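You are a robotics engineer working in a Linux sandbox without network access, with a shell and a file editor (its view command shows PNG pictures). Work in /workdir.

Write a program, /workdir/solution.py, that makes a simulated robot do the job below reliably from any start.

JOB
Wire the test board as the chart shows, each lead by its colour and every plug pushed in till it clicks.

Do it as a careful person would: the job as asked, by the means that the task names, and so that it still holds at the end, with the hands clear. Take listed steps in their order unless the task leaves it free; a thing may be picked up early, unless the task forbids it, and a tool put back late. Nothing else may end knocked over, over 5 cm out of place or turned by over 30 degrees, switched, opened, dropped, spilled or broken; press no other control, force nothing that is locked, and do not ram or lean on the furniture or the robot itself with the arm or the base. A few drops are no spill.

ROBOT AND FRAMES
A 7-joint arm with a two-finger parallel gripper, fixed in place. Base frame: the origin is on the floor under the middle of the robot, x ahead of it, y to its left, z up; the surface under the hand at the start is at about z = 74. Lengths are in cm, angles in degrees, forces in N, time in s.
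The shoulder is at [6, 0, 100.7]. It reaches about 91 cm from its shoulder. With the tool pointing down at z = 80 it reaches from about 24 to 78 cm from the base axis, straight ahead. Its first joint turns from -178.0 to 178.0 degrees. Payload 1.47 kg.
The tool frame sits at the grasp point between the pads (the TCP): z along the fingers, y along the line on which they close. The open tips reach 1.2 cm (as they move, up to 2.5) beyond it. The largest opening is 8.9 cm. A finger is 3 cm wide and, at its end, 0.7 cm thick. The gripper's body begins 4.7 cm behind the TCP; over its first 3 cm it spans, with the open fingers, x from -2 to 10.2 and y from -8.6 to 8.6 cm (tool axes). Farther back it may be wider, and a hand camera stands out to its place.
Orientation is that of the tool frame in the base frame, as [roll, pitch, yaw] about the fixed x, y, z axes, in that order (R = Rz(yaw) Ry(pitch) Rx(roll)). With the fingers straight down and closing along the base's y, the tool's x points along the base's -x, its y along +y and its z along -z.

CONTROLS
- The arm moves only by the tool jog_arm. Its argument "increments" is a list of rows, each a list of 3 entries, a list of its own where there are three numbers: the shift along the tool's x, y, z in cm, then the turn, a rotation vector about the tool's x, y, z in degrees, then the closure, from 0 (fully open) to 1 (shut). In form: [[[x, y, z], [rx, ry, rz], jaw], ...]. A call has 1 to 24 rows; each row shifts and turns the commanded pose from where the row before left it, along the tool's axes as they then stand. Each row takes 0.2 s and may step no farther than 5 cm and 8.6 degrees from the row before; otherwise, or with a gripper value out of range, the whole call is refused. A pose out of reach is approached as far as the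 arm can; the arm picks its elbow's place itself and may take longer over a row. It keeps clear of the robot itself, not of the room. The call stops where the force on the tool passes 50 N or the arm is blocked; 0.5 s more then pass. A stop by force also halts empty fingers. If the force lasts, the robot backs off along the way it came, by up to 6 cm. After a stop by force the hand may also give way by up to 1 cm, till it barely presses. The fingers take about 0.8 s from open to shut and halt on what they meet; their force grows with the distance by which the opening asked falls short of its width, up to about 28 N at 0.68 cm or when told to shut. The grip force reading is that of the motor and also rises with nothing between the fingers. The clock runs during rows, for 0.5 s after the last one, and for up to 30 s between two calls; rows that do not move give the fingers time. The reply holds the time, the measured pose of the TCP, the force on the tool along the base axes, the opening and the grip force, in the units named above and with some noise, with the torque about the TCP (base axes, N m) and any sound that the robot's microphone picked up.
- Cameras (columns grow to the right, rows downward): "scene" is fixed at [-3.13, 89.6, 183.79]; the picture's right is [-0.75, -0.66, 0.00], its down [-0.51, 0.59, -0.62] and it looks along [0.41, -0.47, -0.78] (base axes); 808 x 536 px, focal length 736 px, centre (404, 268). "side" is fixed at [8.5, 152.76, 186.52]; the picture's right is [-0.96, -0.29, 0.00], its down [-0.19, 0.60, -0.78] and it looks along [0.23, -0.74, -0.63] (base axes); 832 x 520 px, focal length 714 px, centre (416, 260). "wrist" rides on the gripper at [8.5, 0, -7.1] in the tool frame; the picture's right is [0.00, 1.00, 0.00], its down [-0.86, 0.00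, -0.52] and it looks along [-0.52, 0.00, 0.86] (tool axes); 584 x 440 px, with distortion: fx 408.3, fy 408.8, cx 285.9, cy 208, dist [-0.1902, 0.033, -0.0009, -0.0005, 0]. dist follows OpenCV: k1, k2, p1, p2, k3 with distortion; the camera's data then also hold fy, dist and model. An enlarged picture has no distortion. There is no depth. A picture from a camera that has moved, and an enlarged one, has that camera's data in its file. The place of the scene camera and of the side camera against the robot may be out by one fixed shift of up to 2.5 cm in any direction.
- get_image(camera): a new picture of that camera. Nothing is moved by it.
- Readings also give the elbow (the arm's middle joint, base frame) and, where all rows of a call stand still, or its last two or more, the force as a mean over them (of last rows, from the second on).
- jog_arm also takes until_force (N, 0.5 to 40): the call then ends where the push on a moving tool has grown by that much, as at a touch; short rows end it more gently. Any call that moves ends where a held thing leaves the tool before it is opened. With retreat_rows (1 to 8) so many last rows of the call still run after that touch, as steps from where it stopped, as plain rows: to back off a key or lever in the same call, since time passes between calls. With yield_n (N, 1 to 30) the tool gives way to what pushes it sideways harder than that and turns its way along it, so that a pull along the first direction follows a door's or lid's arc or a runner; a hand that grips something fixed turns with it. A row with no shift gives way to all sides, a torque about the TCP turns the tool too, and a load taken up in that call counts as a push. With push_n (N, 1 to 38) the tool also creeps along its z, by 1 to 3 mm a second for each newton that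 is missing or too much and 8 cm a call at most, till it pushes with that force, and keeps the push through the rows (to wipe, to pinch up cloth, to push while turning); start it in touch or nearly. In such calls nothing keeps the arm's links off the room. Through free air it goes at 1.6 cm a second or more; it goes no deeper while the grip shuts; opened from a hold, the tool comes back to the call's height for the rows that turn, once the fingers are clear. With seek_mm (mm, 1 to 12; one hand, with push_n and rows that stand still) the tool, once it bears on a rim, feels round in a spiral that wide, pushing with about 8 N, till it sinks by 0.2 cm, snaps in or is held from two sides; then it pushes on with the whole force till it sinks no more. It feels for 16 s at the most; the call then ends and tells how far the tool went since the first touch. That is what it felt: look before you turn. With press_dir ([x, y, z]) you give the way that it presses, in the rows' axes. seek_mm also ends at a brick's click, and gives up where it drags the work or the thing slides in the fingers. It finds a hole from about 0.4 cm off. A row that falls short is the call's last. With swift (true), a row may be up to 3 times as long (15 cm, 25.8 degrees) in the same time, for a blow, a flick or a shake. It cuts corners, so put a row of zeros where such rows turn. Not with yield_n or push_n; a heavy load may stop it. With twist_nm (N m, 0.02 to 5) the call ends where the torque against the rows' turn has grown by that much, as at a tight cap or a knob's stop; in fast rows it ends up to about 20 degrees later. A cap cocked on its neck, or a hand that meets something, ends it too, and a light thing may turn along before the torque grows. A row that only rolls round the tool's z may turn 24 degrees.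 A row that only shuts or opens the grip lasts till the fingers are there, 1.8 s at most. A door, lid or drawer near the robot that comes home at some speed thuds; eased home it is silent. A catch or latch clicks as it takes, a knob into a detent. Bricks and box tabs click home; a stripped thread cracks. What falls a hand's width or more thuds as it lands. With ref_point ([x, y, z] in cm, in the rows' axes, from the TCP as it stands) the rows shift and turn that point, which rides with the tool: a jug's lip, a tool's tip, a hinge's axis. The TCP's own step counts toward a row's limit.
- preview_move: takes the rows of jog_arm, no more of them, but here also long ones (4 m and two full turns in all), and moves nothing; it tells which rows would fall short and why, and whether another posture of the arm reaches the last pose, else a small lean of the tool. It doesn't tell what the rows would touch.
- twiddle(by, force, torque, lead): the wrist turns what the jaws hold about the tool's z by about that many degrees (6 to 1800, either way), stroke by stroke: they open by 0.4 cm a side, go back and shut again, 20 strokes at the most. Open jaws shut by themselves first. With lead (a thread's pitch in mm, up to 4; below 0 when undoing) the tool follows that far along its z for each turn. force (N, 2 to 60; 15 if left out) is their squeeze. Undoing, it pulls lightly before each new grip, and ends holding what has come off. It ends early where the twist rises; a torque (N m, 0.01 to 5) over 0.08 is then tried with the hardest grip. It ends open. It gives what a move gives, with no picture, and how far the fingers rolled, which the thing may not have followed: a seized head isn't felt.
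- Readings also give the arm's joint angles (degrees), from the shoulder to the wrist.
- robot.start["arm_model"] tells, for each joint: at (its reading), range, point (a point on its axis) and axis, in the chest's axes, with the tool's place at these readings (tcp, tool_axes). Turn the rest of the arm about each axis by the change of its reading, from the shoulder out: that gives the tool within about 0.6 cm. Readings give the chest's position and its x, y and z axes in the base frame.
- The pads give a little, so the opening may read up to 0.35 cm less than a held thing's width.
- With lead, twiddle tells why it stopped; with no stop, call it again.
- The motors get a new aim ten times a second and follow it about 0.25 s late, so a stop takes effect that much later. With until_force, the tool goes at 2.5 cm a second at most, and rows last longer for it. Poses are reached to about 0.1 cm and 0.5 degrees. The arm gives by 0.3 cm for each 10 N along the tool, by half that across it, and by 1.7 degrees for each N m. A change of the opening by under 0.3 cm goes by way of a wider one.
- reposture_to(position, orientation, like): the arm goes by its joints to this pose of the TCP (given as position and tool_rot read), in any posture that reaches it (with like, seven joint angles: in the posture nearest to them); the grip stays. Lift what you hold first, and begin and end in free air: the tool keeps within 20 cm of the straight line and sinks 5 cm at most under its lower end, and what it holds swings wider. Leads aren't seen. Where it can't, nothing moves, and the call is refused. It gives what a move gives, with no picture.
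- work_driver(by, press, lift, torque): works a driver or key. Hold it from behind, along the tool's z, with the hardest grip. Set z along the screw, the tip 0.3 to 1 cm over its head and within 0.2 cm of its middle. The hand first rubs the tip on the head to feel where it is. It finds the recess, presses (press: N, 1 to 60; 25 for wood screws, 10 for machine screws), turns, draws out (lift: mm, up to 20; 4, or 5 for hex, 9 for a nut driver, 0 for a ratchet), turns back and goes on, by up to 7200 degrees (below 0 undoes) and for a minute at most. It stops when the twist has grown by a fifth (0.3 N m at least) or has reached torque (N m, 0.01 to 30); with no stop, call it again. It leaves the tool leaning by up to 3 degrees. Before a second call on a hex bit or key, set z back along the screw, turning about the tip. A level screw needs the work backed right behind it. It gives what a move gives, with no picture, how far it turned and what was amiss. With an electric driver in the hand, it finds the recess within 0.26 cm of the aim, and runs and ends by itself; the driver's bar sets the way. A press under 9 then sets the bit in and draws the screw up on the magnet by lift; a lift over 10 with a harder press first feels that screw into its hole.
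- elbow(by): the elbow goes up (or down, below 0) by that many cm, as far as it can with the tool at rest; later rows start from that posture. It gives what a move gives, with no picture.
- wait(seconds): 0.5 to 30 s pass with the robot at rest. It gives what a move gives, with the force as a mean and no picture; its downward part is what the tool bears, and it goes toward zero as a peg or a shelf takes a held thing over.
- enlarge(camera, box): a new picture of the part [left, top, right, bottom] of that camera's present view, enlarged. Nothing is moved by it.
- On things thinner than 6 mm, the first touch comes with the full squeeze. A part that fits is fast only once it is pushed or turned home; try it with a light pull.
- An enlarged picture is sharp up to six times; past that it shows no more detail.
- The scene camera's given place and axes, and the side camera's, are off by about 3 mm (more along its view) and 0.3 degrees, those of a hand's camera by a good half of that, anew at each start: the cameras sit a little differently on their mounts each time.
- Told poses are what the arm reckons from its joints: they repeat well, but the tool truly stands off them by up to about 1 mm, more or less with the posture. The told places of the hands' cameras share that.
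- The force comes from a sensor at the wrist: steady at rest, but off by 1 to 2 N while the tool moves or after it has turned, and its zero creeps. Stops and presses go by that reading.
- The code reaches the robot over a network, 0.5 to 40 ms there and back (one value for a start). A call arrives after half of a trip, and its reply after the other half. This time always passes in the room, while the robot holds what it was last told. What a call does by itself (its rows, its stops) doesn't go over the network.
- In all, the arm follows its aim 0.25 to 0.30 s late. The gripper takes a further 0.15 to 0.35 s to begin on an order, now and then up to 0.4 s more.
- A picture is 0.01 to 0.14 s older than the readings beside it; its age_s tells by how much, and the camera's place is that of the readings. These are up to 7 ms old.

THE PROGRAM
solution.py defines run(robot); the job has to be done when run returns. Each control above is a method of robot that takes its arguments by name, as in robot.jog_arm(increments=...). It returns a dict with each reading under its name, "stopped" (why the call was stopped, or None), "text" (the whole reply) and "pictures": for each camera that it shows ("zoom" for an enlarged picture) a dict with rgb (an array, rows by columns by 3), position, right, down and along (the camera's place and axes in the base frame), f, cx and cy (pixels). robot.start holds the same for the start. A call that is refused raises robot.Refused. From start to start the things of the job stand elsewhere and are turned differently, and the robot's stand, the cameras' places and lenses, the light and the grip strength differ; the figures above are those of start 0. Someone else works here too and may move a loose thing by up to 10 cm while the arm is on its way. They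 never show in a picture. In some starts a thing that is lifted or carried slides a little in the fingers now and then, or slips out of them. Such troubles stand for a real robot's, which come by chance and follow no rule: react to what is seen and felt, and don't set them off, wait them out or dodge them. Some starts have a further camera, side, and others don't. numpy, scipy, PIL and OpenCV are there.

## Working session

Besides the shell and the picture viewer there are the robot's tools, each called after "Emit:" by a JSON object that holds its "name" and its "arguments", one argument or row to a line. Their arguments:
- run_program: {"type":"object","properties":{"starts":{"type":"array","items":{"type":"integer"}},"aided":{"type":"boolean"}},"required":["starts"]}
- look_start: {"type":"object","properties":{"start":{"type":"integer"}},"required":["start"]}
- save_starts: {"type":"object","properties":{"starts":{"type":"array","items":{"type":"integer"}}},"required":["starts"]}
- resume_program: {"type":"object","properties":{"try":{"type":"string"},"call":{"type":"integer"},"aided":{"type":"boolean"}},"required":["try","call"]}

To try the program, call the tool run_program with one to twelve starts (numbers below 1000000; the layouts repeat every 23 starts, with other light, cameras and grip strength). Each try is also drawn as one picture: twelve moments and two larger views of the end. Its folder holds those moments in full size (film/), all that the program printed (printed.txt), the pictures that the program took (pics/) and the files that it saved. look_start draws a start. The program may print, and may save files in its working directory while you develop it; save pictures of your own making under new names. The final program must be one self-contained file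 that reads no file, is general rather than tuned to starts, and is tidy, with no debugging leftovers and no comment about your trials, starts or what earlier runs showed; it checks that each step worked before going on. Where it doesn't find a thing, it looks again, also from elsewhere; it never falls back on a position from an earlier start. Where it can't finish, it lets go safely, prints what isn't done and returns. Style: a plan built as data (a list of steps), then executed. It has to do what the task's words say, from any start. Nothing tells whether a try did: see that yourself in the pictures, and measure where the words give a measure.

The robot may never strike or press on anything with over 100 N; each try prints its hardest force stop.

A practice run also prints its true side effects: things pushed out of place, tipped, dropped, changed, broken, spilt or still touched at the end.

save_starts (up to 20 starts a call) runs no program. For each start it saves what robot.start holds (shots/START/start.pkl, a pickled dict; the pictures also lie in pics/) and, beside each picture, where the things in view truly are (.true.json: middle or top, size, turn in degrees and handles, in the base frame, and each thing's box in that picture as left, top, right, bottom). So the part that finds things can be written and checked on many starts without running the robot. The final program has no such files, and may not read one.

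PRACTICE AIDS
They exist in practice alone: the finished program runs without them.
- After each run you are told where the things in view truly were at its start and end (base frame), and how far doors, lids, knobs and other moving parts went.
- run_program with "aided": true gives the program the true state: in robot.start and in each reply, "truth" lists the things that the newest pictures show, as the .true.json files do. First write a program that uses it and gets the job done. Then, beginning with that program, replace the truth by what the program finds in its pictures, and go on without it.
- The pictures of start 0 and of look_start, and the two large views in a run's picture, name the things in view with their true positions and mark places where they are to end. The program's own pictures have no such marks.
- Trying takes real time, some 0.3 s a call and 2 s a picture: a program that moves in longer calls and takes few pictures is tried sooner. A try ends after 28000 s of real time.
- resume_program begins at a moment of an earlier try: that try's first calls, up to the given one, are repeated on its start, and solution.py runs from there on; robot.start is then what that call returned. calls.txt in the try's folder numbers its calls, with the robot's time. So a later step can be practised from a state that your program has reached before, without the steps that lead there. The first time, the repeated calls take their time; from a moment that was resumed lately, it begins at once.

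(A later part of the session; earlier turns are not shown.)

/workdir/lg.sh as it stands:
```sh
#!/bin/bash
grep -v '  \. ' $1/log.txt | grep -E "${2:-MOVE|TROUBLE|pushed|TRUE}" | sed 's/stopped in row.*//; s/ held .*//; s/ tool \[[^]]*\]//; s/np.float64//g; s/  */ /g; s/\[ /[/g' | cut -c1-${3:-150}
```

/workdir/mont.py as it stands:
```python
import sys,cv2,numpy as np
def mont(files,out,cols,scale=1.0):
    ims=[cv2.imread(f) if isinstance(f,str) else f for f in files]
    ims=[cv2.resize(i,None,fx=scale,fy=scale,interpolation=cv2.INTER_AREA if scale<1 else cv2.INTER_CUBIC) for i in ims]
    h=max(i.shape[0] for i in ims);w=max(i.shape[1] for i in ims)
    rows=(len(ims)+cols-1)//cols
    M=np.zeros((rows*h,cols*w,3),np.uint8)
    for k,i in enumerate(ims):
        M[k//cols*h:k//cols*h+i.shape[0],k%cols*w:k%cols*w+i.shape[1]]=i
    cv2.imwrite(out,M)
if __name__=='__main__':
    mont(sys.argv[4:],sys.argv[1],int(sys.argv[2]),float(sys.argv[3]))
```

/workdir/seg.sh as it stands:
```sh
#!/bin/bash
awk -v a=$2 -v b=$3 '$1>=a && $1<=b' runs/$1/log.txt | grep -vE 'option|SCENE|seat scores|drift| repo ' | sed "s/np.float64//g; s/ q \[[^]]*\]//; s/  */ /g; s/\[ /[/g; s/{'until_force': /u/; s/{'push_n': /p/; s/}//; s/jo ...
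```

View /workdir/v/a.png

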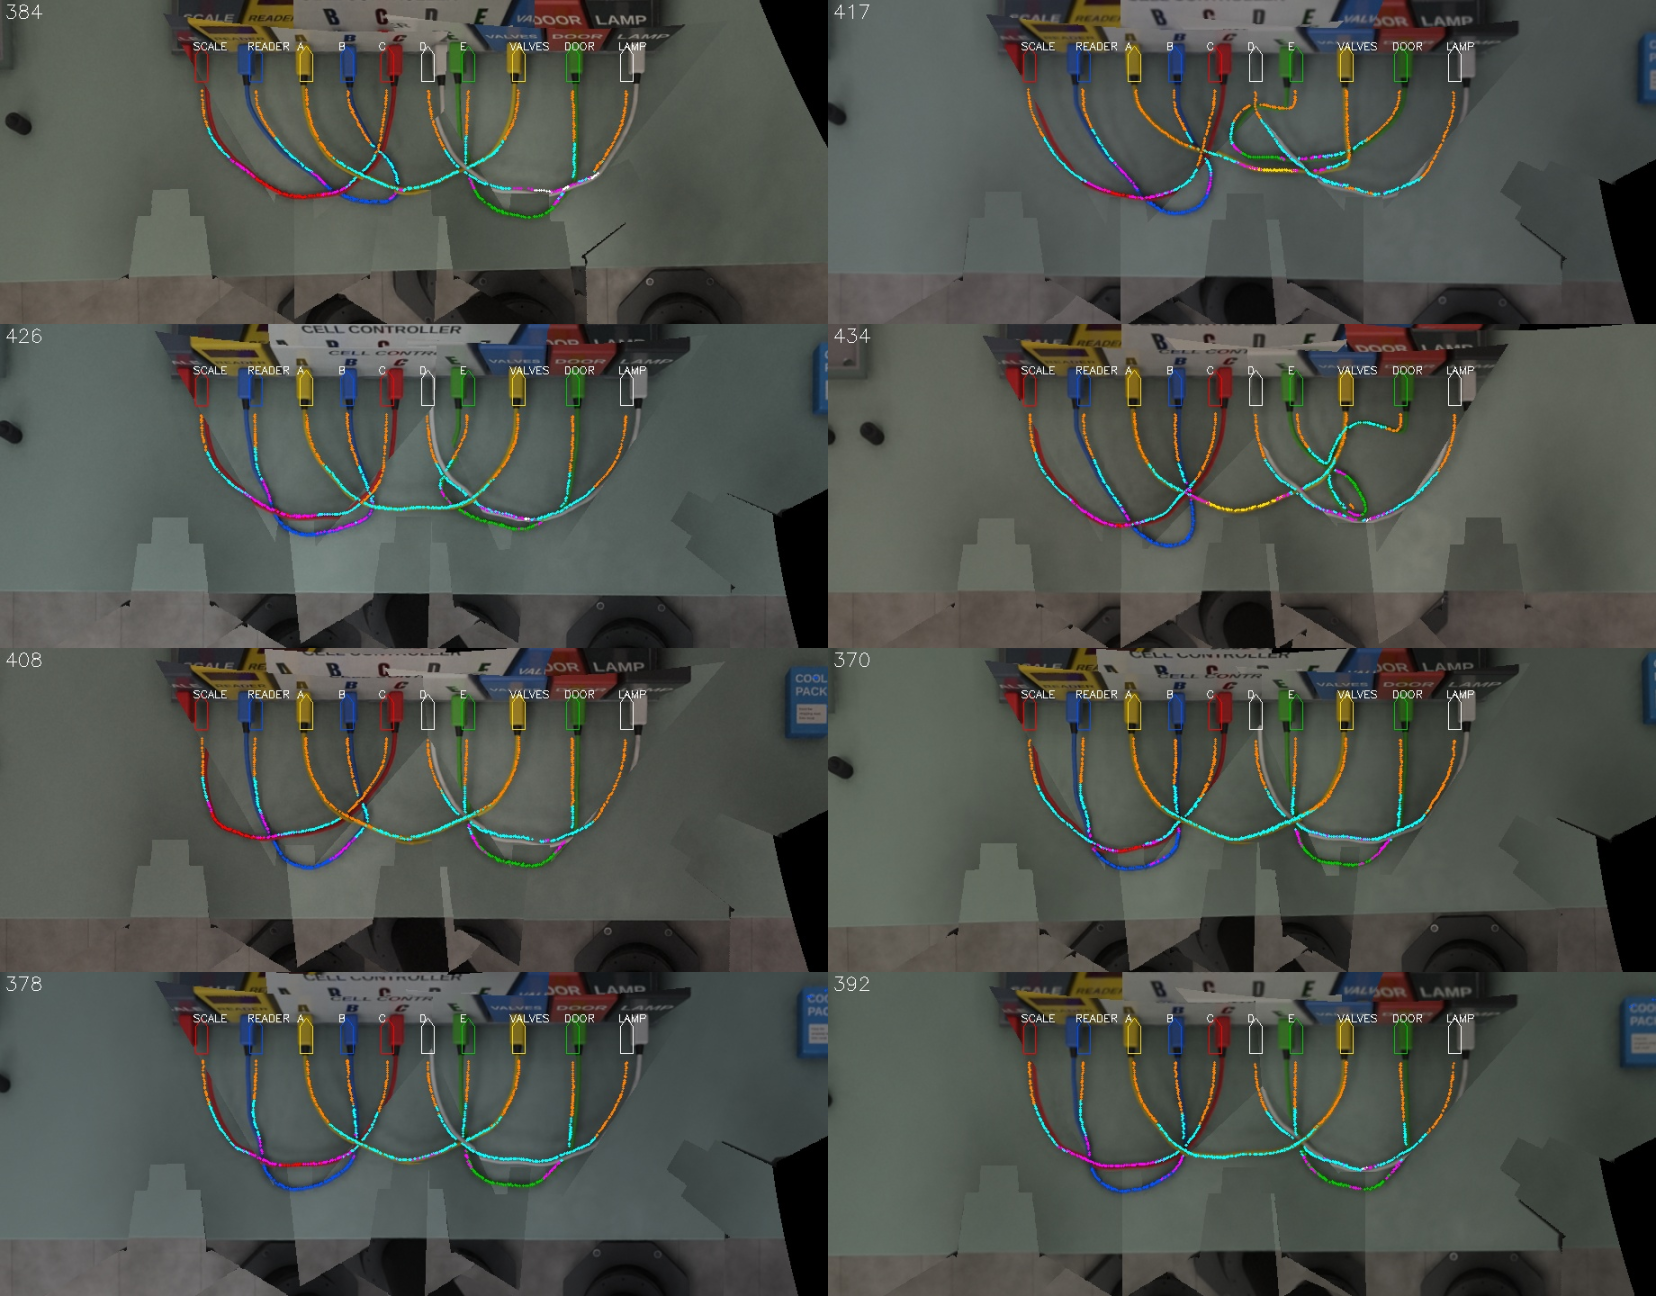

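View /workdir/runs/019_start13/film.png

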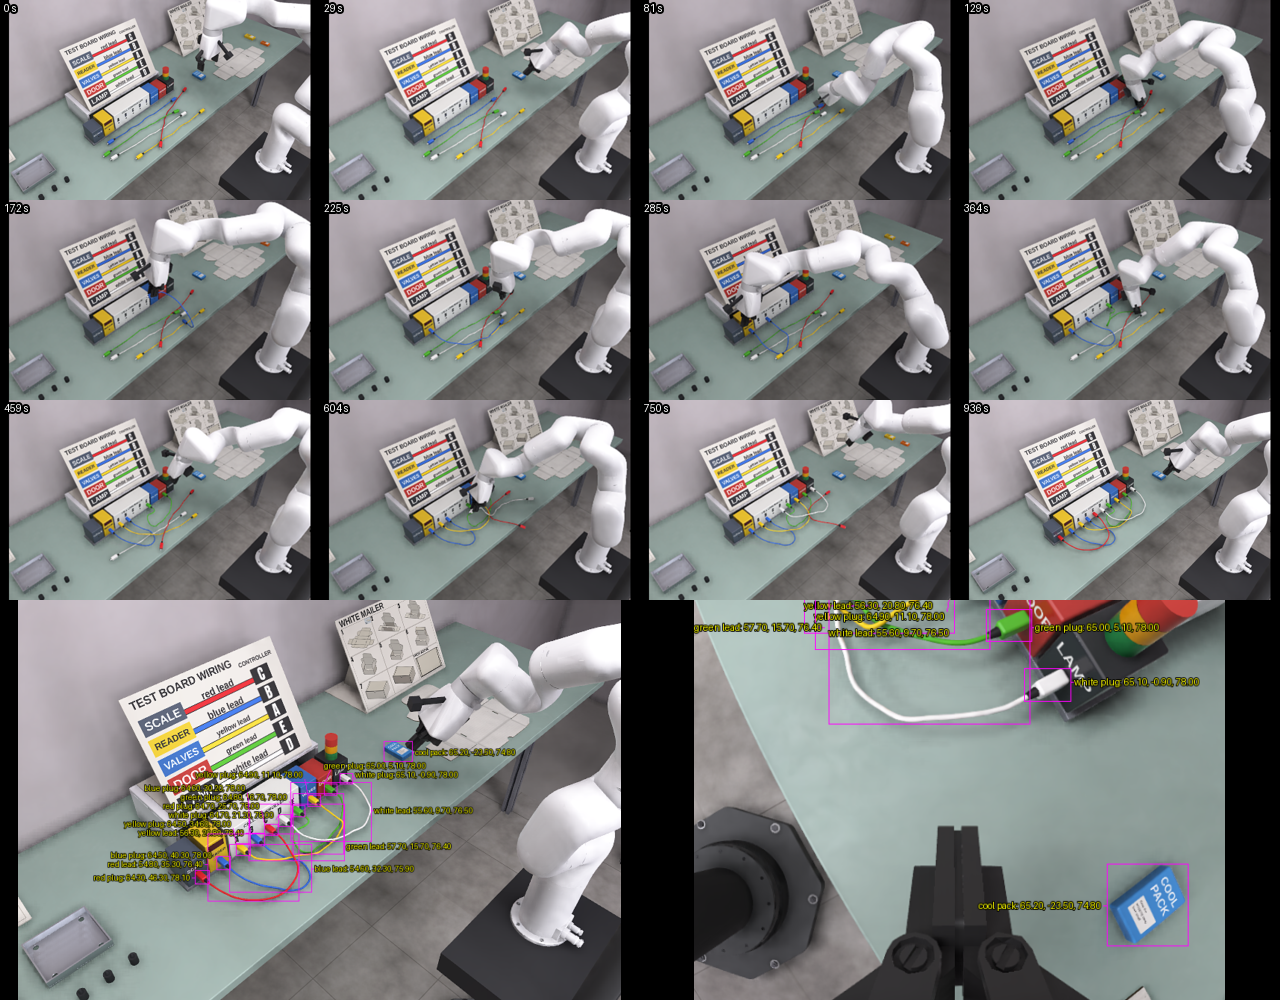

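```bash
cd /workdir; grep -E "board|TRUE|touch|pushed" runs/019_start18/log.txt | sed 's/np.float64//g; s/  */ /g; s/\[ /[/g; s/\[1.4, 1.4, 5.0\]//' | cut -c1-230 | head -48; echo; ./lg.sh runs/019_start16 'MOVE|pushed|TRUE' 110 | sed -n 22,50p; ./seg.sh 019_start12 140 166 110
```

```text
9 t12 board [array([-0.01, -0.11, -0.05]), array([0.07, -0.06, 0.12]), array([0.03, -0.06, -0.03]), array([-0.02, -0.02, 0.03])] [-0.35 1.05 0. ] [-0.15 0.02 0.03] 0.06791000496369345 [-0.5 1.07 0.03] 0.06791000496369345 10
30 t78 TRUE in hand green [0.02 -0.01 -0.01] 90  o 1.4
46 t141 TRUE in hand green [-0.05 0.01 -0.02] 101  o 1.4
47 t145 touch [-0.74 -0.01 -0.18]
48 t162 pushed 3.0 [-0.43 -0.11 -0.2 ] [] roll -0
51 t165 TRUE in hand green [-0.05 0.03 -0.06] 106  o 1.4
52 t169 touch [-0.8 -0.02 -0.13]
53 t186 pushed 10.0 [-0.49 0.05 -0.1 ] [] roll 14
56 t189 TRUE in hand green [-0.07 -0.03 -0.1 ] 92  o 1.4
57 t193 touch [-0.74 -0.02 -0.18]
58 t204 pushed -5.0 [0.09 -0.12 -0.02] ['snap'] roll -0
81 t248 TRUE in hand green [-0.64 0.06 -0.02] 90  o 1.4
87 t265 TRUE in hand green [-0.62 -0.05 -0. ] 93  o 1.4
88 t269 touch [-0.37 -0.05 0.04]
89 t272 pushed 3.0 [0.55 -0.01 0.22] ['snap'] roll -0
131 t360 TRUE in hand blue [-0.03 0.01 -0.01] 89  o 1.4
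147 t423 TRUE in hand blue [-0.07 0.02 0.08] 92  o 1.4
148 t427 touch [-0.74 -0.02 0.05]
149 t432 pushed 3.0 [0.07 0.1 0.21] ['snap'] roll -0
171 t474 TRUE in hand blue [0.08 -0.14 0.26] 85  o 1.44
176 t489 TRUE in hand blue [0.08 -0.03 0.28] 88  o 1.4
177 t492 touch [-0.99 -0. 0.02]
178 t502 pushed 3.0 [-0.14 -0.11 0.11] ['snap'] roll -0
200 t542 TRUE in hand white [-0.17 -0.02 -0.02] 90  o 1.4
218 t616 TRUE in hand white [-0.02 -0.03 -0.15] 99  o 1.4
219 t619 touch [-0.83 -0.04 -0.08]
220 t637 pushed 3.0 [-0.36 -0.21 -0.07] [] roll -0
223 t640 TRUE in hand white [-0.1 -0.03 -0.12] 106  o 1.4
224 t644 touch [-0.8 -0.04 -0.03]
225 t661 pushed 10.0 [-0.51 -0.09 -0.06] [] roll -0
228 t664 TRUE in hand white [-0.05 -0.07 -0.14] 90  o 1.4
229 t668 touch [-0.84 -0.05 -0.07]
230 t671 pushed -5.0 [0.2 -0.01 0.18] ['snap'] roll -0
252 t710 TRUE in hand white [-0.08 -0.06 -0.02] 90  o 1.4
257 t722 TRUE in hand white [-0.07 -0.07 -0.1 ] 93  o 1.4
258 t725 touch [-0.85 -0.01 0.08]
259 t737 pushed 3.0 [0.22 0.09 0.3 ] ['snap'] roll -0
281 t775 TRUE in hand red [-0.01 0.01 -0.02] 90  o 1.4
296 t835 TRUE in hand red [0.15 0.02 -0.13] 102  o 1.4
297 t839 touch [-0.91 -0.03 -0.17]
298 t856 pushed 3.0 [-0.52 -0.03 -0.13] [] roll -0
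301 t860 TRUE in hand red [0.13 0.01 -0.1 ] 107  o 1.4
302 t863 touch [-0.81 -0.05 -0.09]
303 t880 pushed 10.0 [-0.64 -0.08 -0.14] [] roll -0
306 t884 TRUE in hand red [0.08 -0.02 -0.15] 91  o 1.4
307 t887 touch [-1.02 -0.05 -0.13]
308 t890 pushed -5.0 [0.05 0.06 0.08] ['snap'] roll -0
330 t929 TRUE in hand red [-0.02 0.04 -0.02] 90  o 1.4

199 t438 MOVE yellow [-20.75 -18.98 0.69] VALVES None cost 0.03 o 2.8 slide 0.0 lean 20 roll 0
207 t460 TRUE in hand yellow [-0.05 -0.08 -0.19] 90 [1.4, 1.4, 5.0] o 1.4
212 t474 TRUE in hand yellow [-0.14 -0.02 -0.25] 93 [1.4, 1.4, 5.0] o 1.4
214 t487 pushed 3.0 [0.14 -0.15 0.23] ['snap'] roll -0
228 t501 MOVE white [-15.41 -16.57 0.7 ] D [-15.5 -28.5 46. ] cost 0.03 o 2.8 slide 0.0 lean 20 roll 0
236 t515 TRUE in hand white [-0.04 -0.04 -0.2 ] 90 [1.4, 1.4, 5.0] o 1.4
250 t572 TRUE in hand white [-0.12 -0.09 -0.27] 93 [1.4, 1.4, 5.0] o 1.4
252 t589 pushed 3.0 [0.19 -0. 0.35] ['snap'] roll -0
281 t625 MOVE white [-1.5 -1.5 3.95] D [-15.5 -31.5 46. ] cost 0.15 o 2.8 slide 0.0 lean 20 roll 0
289 t643 TRUE in hand white [-0.06 -0.05 -0.16] 89 [1.4, 1.4, 5.0] o 1.4
306 t709 TRUE in hand white [-0.16 -0.14 -0.14] 103 [1.4, 1.4, 5.0] o 1.4
308 t731 pushed 3.0 [-0.15 -0.07 -0.32] [] roll -0
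311 t734 TRUE in hand white [-0.16 -0.09 -0.11] 110 [1.4, 1.4, 5.0] o 1.4
313 t755 pushed 10.0 [-0.22 -0.09 -0.38] [] roll -0
316 t758 TRUE in hand white [-0.18 -0.04 -0.18] 95 [1.4, 1.4, 5.0] o 1.4
318 t772 pushed -5.0 [0.33 -0.07 -0.12] ['snap'] roll -0
336 t791 MOVE white [-19.08 -32.27 0.7 ] LAMP None cost 0.04 o 2.8 slide 0.0 lean 20 roll 0
344 t812 TRUE in hand white [-0.16 -0.08 -0.21] 90 [1.4, 1.4, 5.0] o 1.4
349 t827 TRUE in hand white [-0.22 -0.02 -0.24] 93 [1.4, 1.4, 5.0] o 1.4
351 t833 pushed 3.0 [0.26 -0.05 0.25] ['snap'] roll -0
365 t848 MOVE red [-13.2 -29.37 0.7 ] SCALE [-15.5 -3.4 46. ] cost 0.03 o 2.8 slide 0.0 lean 20 roll 0
373 t866 TRUE in hand red [0.08 -0.05 -0.2 ] 90 [1.4, 1.4, 5.0] o 1.4
389 t932 TRUE in hand red [-0.08 -0.07 -0.28] 95 [1.4, 1.4, 5.0] o 1.4
391 t946 pushed 3.0 [0.19 0.03 0.29] ['snap'] roll -0
405 t961 MOVE red [-19.29 -7.57 0.69] C None cost 0.04 o 2.8 slide 0.0 lean 20 roll 0
413 t978 TRUE in hand red [-0.03 0.01 -0.19] 90 [1.4, 1.4, 5.0] o 1.4
418 t992 TRUE in hand red [-0.08 -0.06 -0.16] 93 [1.4, 1.4, 5.0] o 1.4
420 t1006 pushed 3.0 [0.26 0.01 0.26] ['snap'] roll -0
148 t333 seen 4 clicked 4 empty [] pops 0 unseen { cpu 75.8
148 t333 MOVE red [-11.57 12.32 0.69] SCALE [-10.5 -9.4 46. ] cost 0.03 o 2.8 slide 0.0 tool [-11.45 11.13 2.8
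150 t347 . 5 [-11.35 9.93 7.74] F [1.9, 1.5, 1.7] o 2.81 
151 t348 . 3 [-11.3 9.99 6.1 ] F [1.5, 1.4, 1.8] o 2.81 
152 t348 FIT near red shift [0.06 -0.03 -0.01] turn [0.03 0.04 -1.39] support 0 1.2918407823614628
153 t350 . 2 [-11.36 10.47 4.78] F [1.7, 1.4, 2.0] o 2.81 
154 t352 . 9 u3.0 [-11.39 11.21 2.82] F [0.2, 0.0, 0.0] o 2.81 
155 t353 . 1 [-11.4 11.21 2.83] F [0.1, 0.1, -0.1] o 1.4 
156 t353 TRUE in hand red [-0.09 -0.04 -0.14] 90 [1.4, 1.4, 5.0] o 1.4
157 t357 . 13 u6.0 [-11.15 9.21 8.64] F [0.0, 0.2, -0.4] o 1.4 
158 t359 . 8 u6.0 [-11.29 9.27 11.69] F [0.0, 0.0, -0.5] o 1.4 
159 t364 . 24 u6.0 [-10.74 4.29 17.56] F [1.3, 2.3, -4.1] o 1.4 sr 20 F
160 t365 . 6 u6.0 [-10.08 5.49 15.53] F [-0.1, 0.1, -0.5] o 1.4 
160 t365 SNAG
161 t366 . 2 u6.0 [-10.08 5.49 14.99] F [0.1, 0.1, 0.1] o 1.4 
162 t370 . 13 u6.0 [-10.11 1.29 10. ] F [0.1, 0.8, -0.2] o 1.4 
163 t376 . 20 u6.0 [-10.23 1.08 10.01] F [-0.9, -0.4, -0.6] o 1.4 
164 t380 . 18 u3.0 [-10.26 1.16 2.89] F [0.3, -0.2, 0.5] o 1.4 
165 t381 . 1 [-10.26 1.16 2.89] F [-0.1, -0.1, -0.2] o 2.52 
166 t383 . 8 u4.0 [-10.72 2.28 6.23] F [0.1, 0.1, 0.0] o 2.52 
```

```bash
cd /workdir; python3 mont.py v/a.png 3 0.62 $(ls runs/019_start13/scene_*.jpg | sed -n 1,9p) $(ls runs/019_start16/scene_*.jpg | sed -n 1,12p)
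```

```text
(no output)
```

View /workdir/v/a.png

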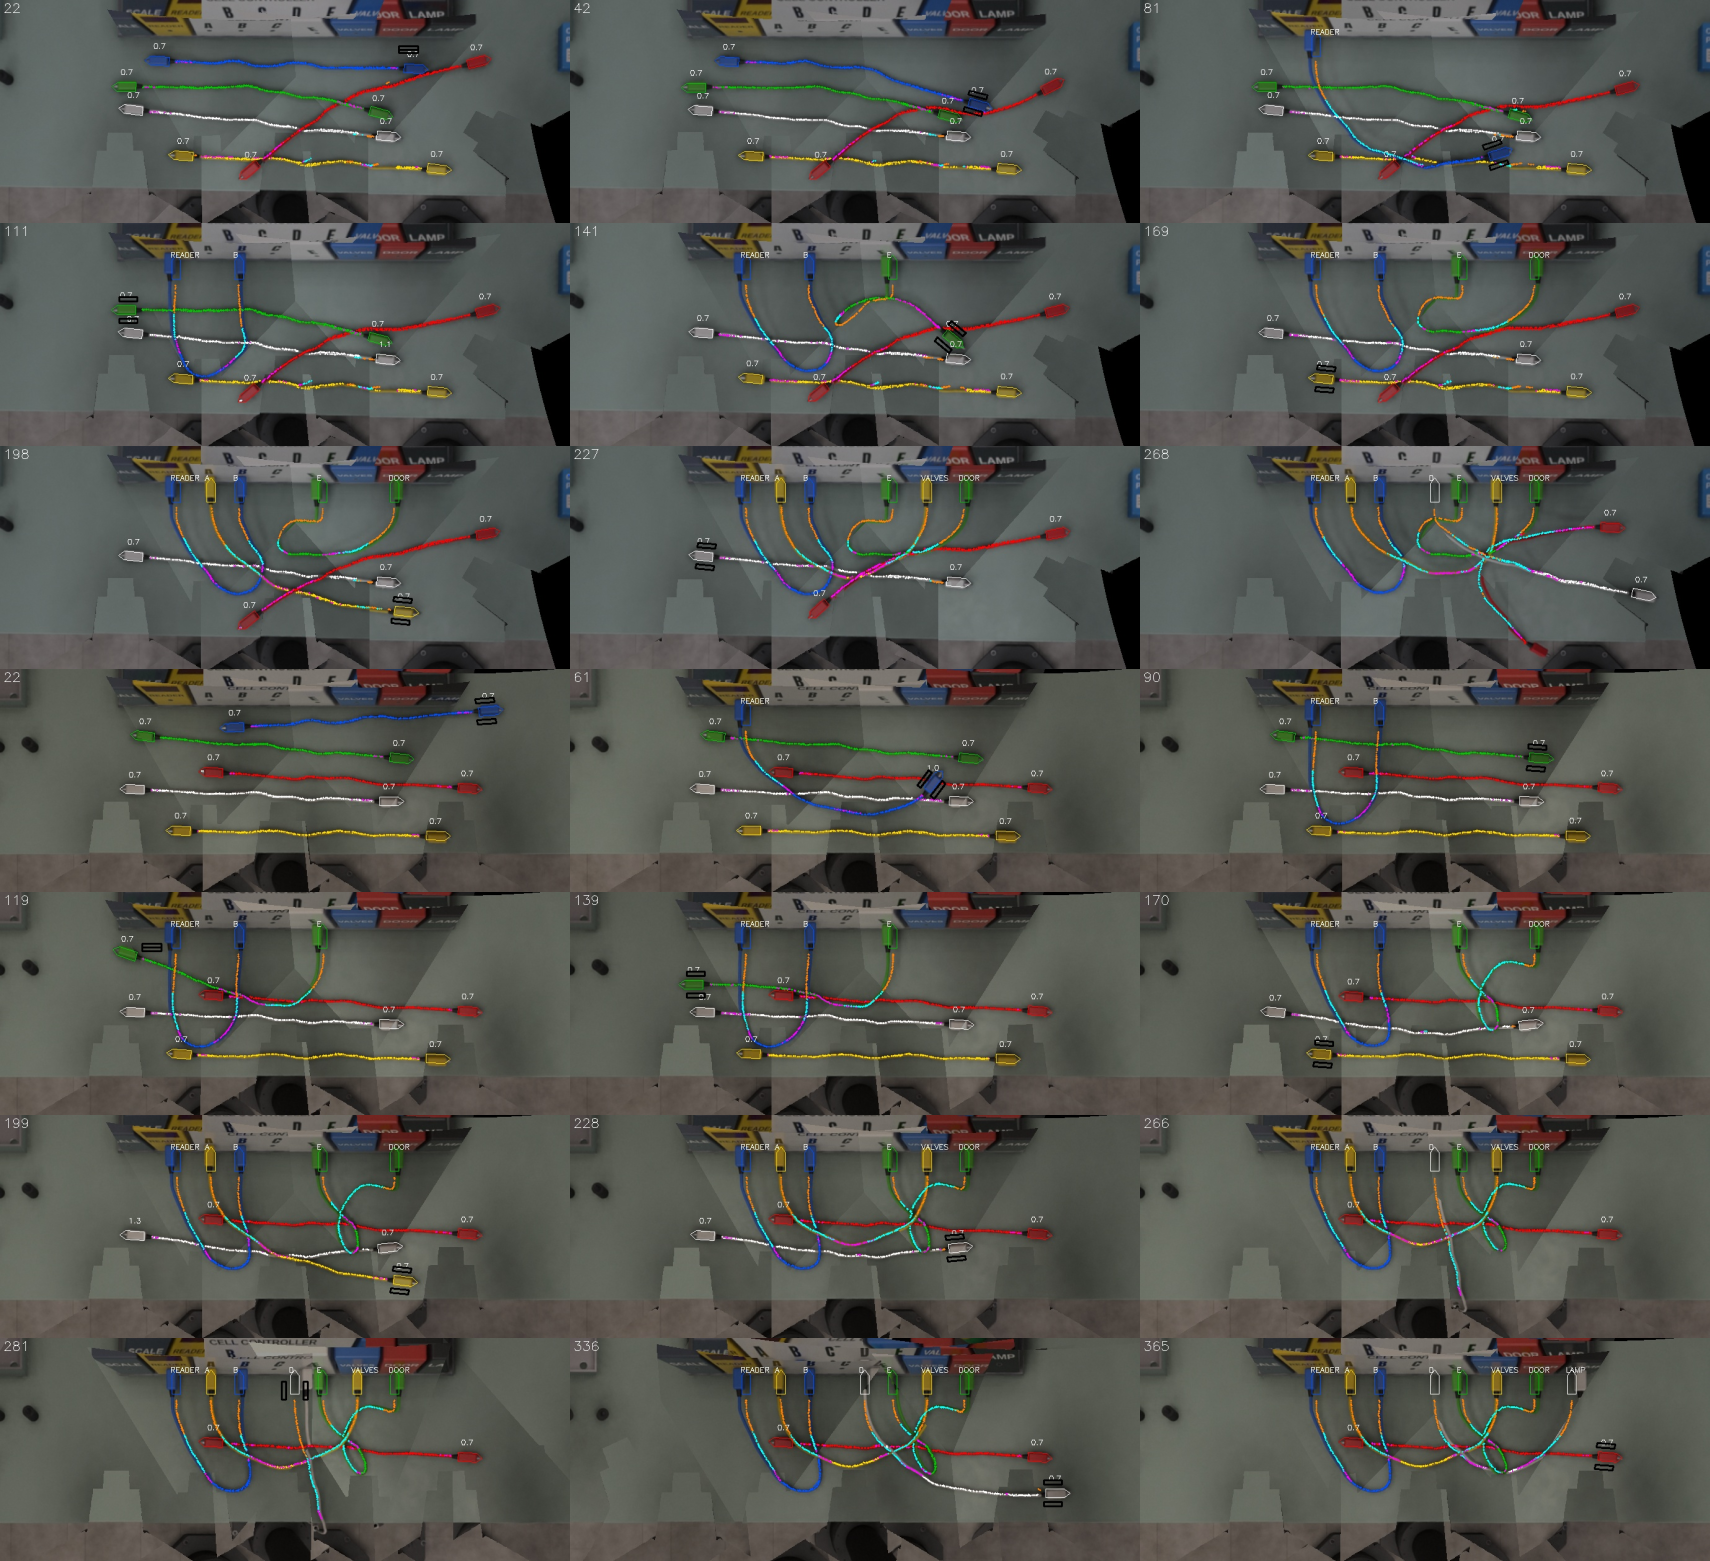

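```bash
cd /workdir; ./seg.sh 019_start13 111 129 125; ./seg.sh 019_start16 90 107 125;  ./seg.sh 019_start16 228 254 125; grep -h ' MOVE ' runs/019_*/log.txt | grep -c .; grep -n ' option ' runs/019_start16/log.txt | grep '^[0-9]*:90 ' | cut -c1-150
```

```text
111 t274 seen 2 clicked 2 empty [] pops 0 unseen { cpu 73.0
111 t274 MOVE green [-8.05 25.66 0.69] E None cost 0.03 o 2.8 slide 0.0 tool [-8.03 24.47 2.88] lean 20 roll 0 held [0.37 0. 
113 t287 . 5 [-8.1 23.26 7.62] F [-0.5, 0.1, 0.1] o 2.79 
114 t289 . 3 [-8.05 23.34 6.28] F [0.0, 0.3, -0.1] o 2.79 
115 t289 FIT near green shift [-0.12 0.15 -0.02] turn [0.01 0.06 -0.4 ] support 0 1.307716321833489
116 t290 . 2 [-8.13 23.71 4.75] F [-0.3, -0.2, -0.2] o 2.79 
117 t292 . 8 u3.0 [-8.22 24.31 2.82] F [0.1, -0.1, -0.1] o 2.79 
118 t294 . 1 [-8.21 24.3 2.83] F [0.4, 0.0, 0.3] o 1.4 
119 t294 TRUE in hand green [-0.08 0.03 -0.06] 90 [1.4, 1.4, 5.0] o 1.4
120 t297 . 13 u6.0 [-8.21 22.25 8.66] F [-0.5, 0.3, -0.5] o 1.4 
121 t302 . 24 u6.0 [-7.52 10.94 8.6 ] F [0.1, 0.2, 0.1] o 1.4 
122 t308 . 24 u6.0 [-6.82 -0.34 8.63] F [0.2, 0.6, -0.5] o 1.4 
123 t311 . 12 u6.0 [-6.57 -6.03 8.61] F [-0.6, 0.0, -0.1] o 1.4 
124 t312 . 6 u6.0 [-6.08 -6.04 6.07] F [0.4, -0.4, -0.1] o 1.4 
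125 t312 TRUE in hand green [-0.12 0.05 -0.06] 93 [1.4, 1.4, 5.0] o 1.4
126 t316 . 15 u4.0 [-3.53 -6.09 5.95] F [0.3, 0.2, 0.0] o 1.4 sr 15 F
126 t316 touch [-0.68 -0.09 0.04]
127 t327 . 3 p17.0 [-2.76 -6.15 6.11] F [0.5, 0.2, -0.5] o 1.4 snap sr 3: it sank and bears again, or is held from two sides;
127 t327 pushed 3.0 [0.09 -0.15 0.2 ] ['snap'] roll -0
128 t328 . 1 [-2.77 -6.15 6.1 ] F [0.2, 0.0, -0.4] o 2.52 
129 t330 . 8 u4.0 [-3.95 -6.29 9.31] F [-0.2, -0.2, 0.2] o 2.52 
90 t219 seen 2 clicked 2 empty [] pops 0 unseen { cpu 61.3
90 t219 MOVE green [-8.37 -18.34 0.7 ] E None cost 0.03 o 2.8 slide 0.0 tool [-8.29 -17.15 2.88] lean 20 roll 0 held [0.37 -0
92 t234 . 5 [-8.19 -15.92 7.66] F [0.1, 0.5, 0.5] o 2.81 
93 t236 . 3 [-8.26 -16. 6.14] F [-0.5, 1.0, 0.4] o 2.81 
94 t236 FIT near green shift [-0.01 -0.19 -0.02] turn [0. 0.07 -0.54] support 0 1.3129324281252293
95 t237 . 2 [-8.42 -16.43 4.79] F [-0.4, 0.7, 0.4] o 2.81 
96 t239 . 9 u3.0 [-8.51 -17.17 2.82] F [-0.1, 0.1, 0.0] o 2.81 
97 t240 . 1 [-8.43 -17.09 2.83] F [0.2, 0.1, 0.4] o 1.4 
98 t240 TRUE in hand green [-0.01 -0.05 -0.2 ] 90 [1.4, 1.4, 5.0] o 1.4
99 t244 . 13 u6.0 [-8.43 -15.18 8.74] F [-0.4, -0.1, -0.2] o 1.4 
100 t249 . 24 u6.0 [-6.6 -6.67 8.65] F [0.2, -1.1, -0.3] o 1.4 
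101 t250 . 2 u6.0 [-6.46 -5.99 8.61] F [0.1, -0.5, -0.1] o 1.4 
102 t252 . 6 u6.0 [-6.12 -6.04 6.1 ] F [0.3, -0.2, -0.4] o 1.4 
103 t252 TRUE in hand green [-0.09 -0.04 -0.14] 93 [1.4, 1.4, 5.0] o 1.4
104 t255 . 15 u4.0 [-3.45 -6.03 5.95] F [0.8, -1.9, -1.1] o 1.4 sr 15 F
104 t255 touch [-0.6 -0.03 0.05]
105 t266 . 3 p17.0 [-2.7 -6.3 6.1] F [-1.8, 0.6, 0.8] o 1.4 snap sr 3: it sank and bears again, or is held from two sides; th
105 t266 pushed 3.0 [0.14 -0.3 0.2 ] ['snap'] roll -0
106 t267 . 1 [-2.7 -6.29 6.1 ] F [0.1, 0.4, 0.2] o 2.47 
107 t269 . 7 u4.0 [-3.86 -6.55 9.36] F [-0.1, -0.2, 0.1] o 2.47 
228 t501 seen 6 clicked 6 empty [] pops 0 unseen { cpu 103.6
228 t501 MOVE white [-15.41 -16.57 0.7 ] D [-15.5 -28.5 46. ] cost 0.03 o 2.8 slide 0.0 tool [-15.51 -15.38 2.88] lean 20 rol
230 t509 . 5 [-15.64 -14.12 7.7 ] F [-0.5, 1.0, 0.0] o 2.81 
231 t510 . 3 [-15.64 -14.19 6.07] F [-0.6, 1.0, 0.0] o 2.81 
232 t510 FIT near white shift [0.11 -0.17 -0.01] turn [-0.01 0.01 0.13] support 0 1.312925447229233
233 t512 . 2 [-15.75 -14.79 4.81] F [-0.4, 1.0, -0.1] o 2.81 
234 t514 . 9 u3.0 [-15.68 -15.52 2.86] F [0.1, 0.1, -0.1] o 2.81 
235 t515 . 1 [-15.68 -15.52 2.86] F [0.0, 0.0, -0.1] o 1.4 
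236 t515 TRUE in hand white [-0.04 -0.04 -0.2 ] 90 [1.4, 1.4, 5.0] o 1.4
237 t518 . 13 u6.0 [-15.87 -13.49 8.65] F [-0.4, 0.1, 0.2] o 1.4 
238 t521 . 8 u6.0 [-15.84 -13.48 11.66] F [0.3, 0.3, -0.3] o 1.4 
239 t526 . 24 u6.0 [-12.2 -20.86 20.09] F [0.0, -0.2, -0.6] o 1.4 
240 t529 . 12 u6.0 [-10.38 -24.56 24.21] F [0.2, -0.1, -0.3] o 1.4 
241 t535 . 24 u6.0 [-10.45 -24.47 36.16] F [-0.2, 0.1, 0.1] o 1.4 
242 t540 . 24 u6.0 [-10.39 -24.51 48.16] F [0.4, -0.2, -0.9] o 1.4 
243 t545 . 21 u6.0 [-15.89 -29.61 48.18] F [0.0, -0.3, -0.3] o 1.4 
244 t550 . 24 u6.0 [-15.72 -22.59 38.7 ] F [0.0, -0.1, -0.5] o 1.4 
245 t556 . 24 u6.0 [-15.54 -15.55 29.13] F [0.1, 0.1, 0.0] o 1.4 
246 t561 . 24 u6.0 [-15.42 -8.62 19.55] F [0.0, -0.2, -0.1] o 1.4 
247 t565 . 20 u6.0 [-15.32 -2.78 11.63] F [-0.2, 0.3, -0.4] o 1.4 
248 t570 . 20 u6.0 [-6.39 -1.48 8.71] F [-0.5, 0.0, -0.3] o 1.4 
249 t572 . 6 u6.0 [-6.1 -1.54 6.07] F [0.2, 0.1, 0.1] o 1.4 
250 t572 TRUE in hand white [-0.12 -0.09 -0.27] 93 [1.4, 1.4, 5.0] o 1.4
251 t575 . 15 u4.0 [-3.63 -1.55 6.04] F [-0.4, 0.1, -0.2] o 1.4 sr 13 F
251 t575 touch [-0.83 -0.05 0.11]
252 t589 . 3 p17.0 [-2.6 -1.5 6.28] F [-1.1, 0.4, -0.4] o 1.4 snap sr 3: it sank and bears again, or is held from two sides; 
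252 t589 pushed 3.0 [0.19 -0. 0.35] ['snap'] roll -0
253 t590 . 1 [-2.6 -1.5 6.29] F [-0.6, 0.0, -0.1] o 2.47 
254 t593 . 8 u4.0 [-3.67 -1.45 9.51] F [0.1, 0.2, -0.2] o 2.52 
91
93:90 t219 option green [ -8.37 -18.34   0.7 ] -94 -3.63 + 0.03 2.8 E None False
94:90 t219 option green [-4.86 22.54  0.7 ] 83 -3.63 + 4.37 2.1 None None False
95:90 t219 option green [-4.86 22.54  0.7 ] 83 -3.63 + 3.63 0.0 None None False
```

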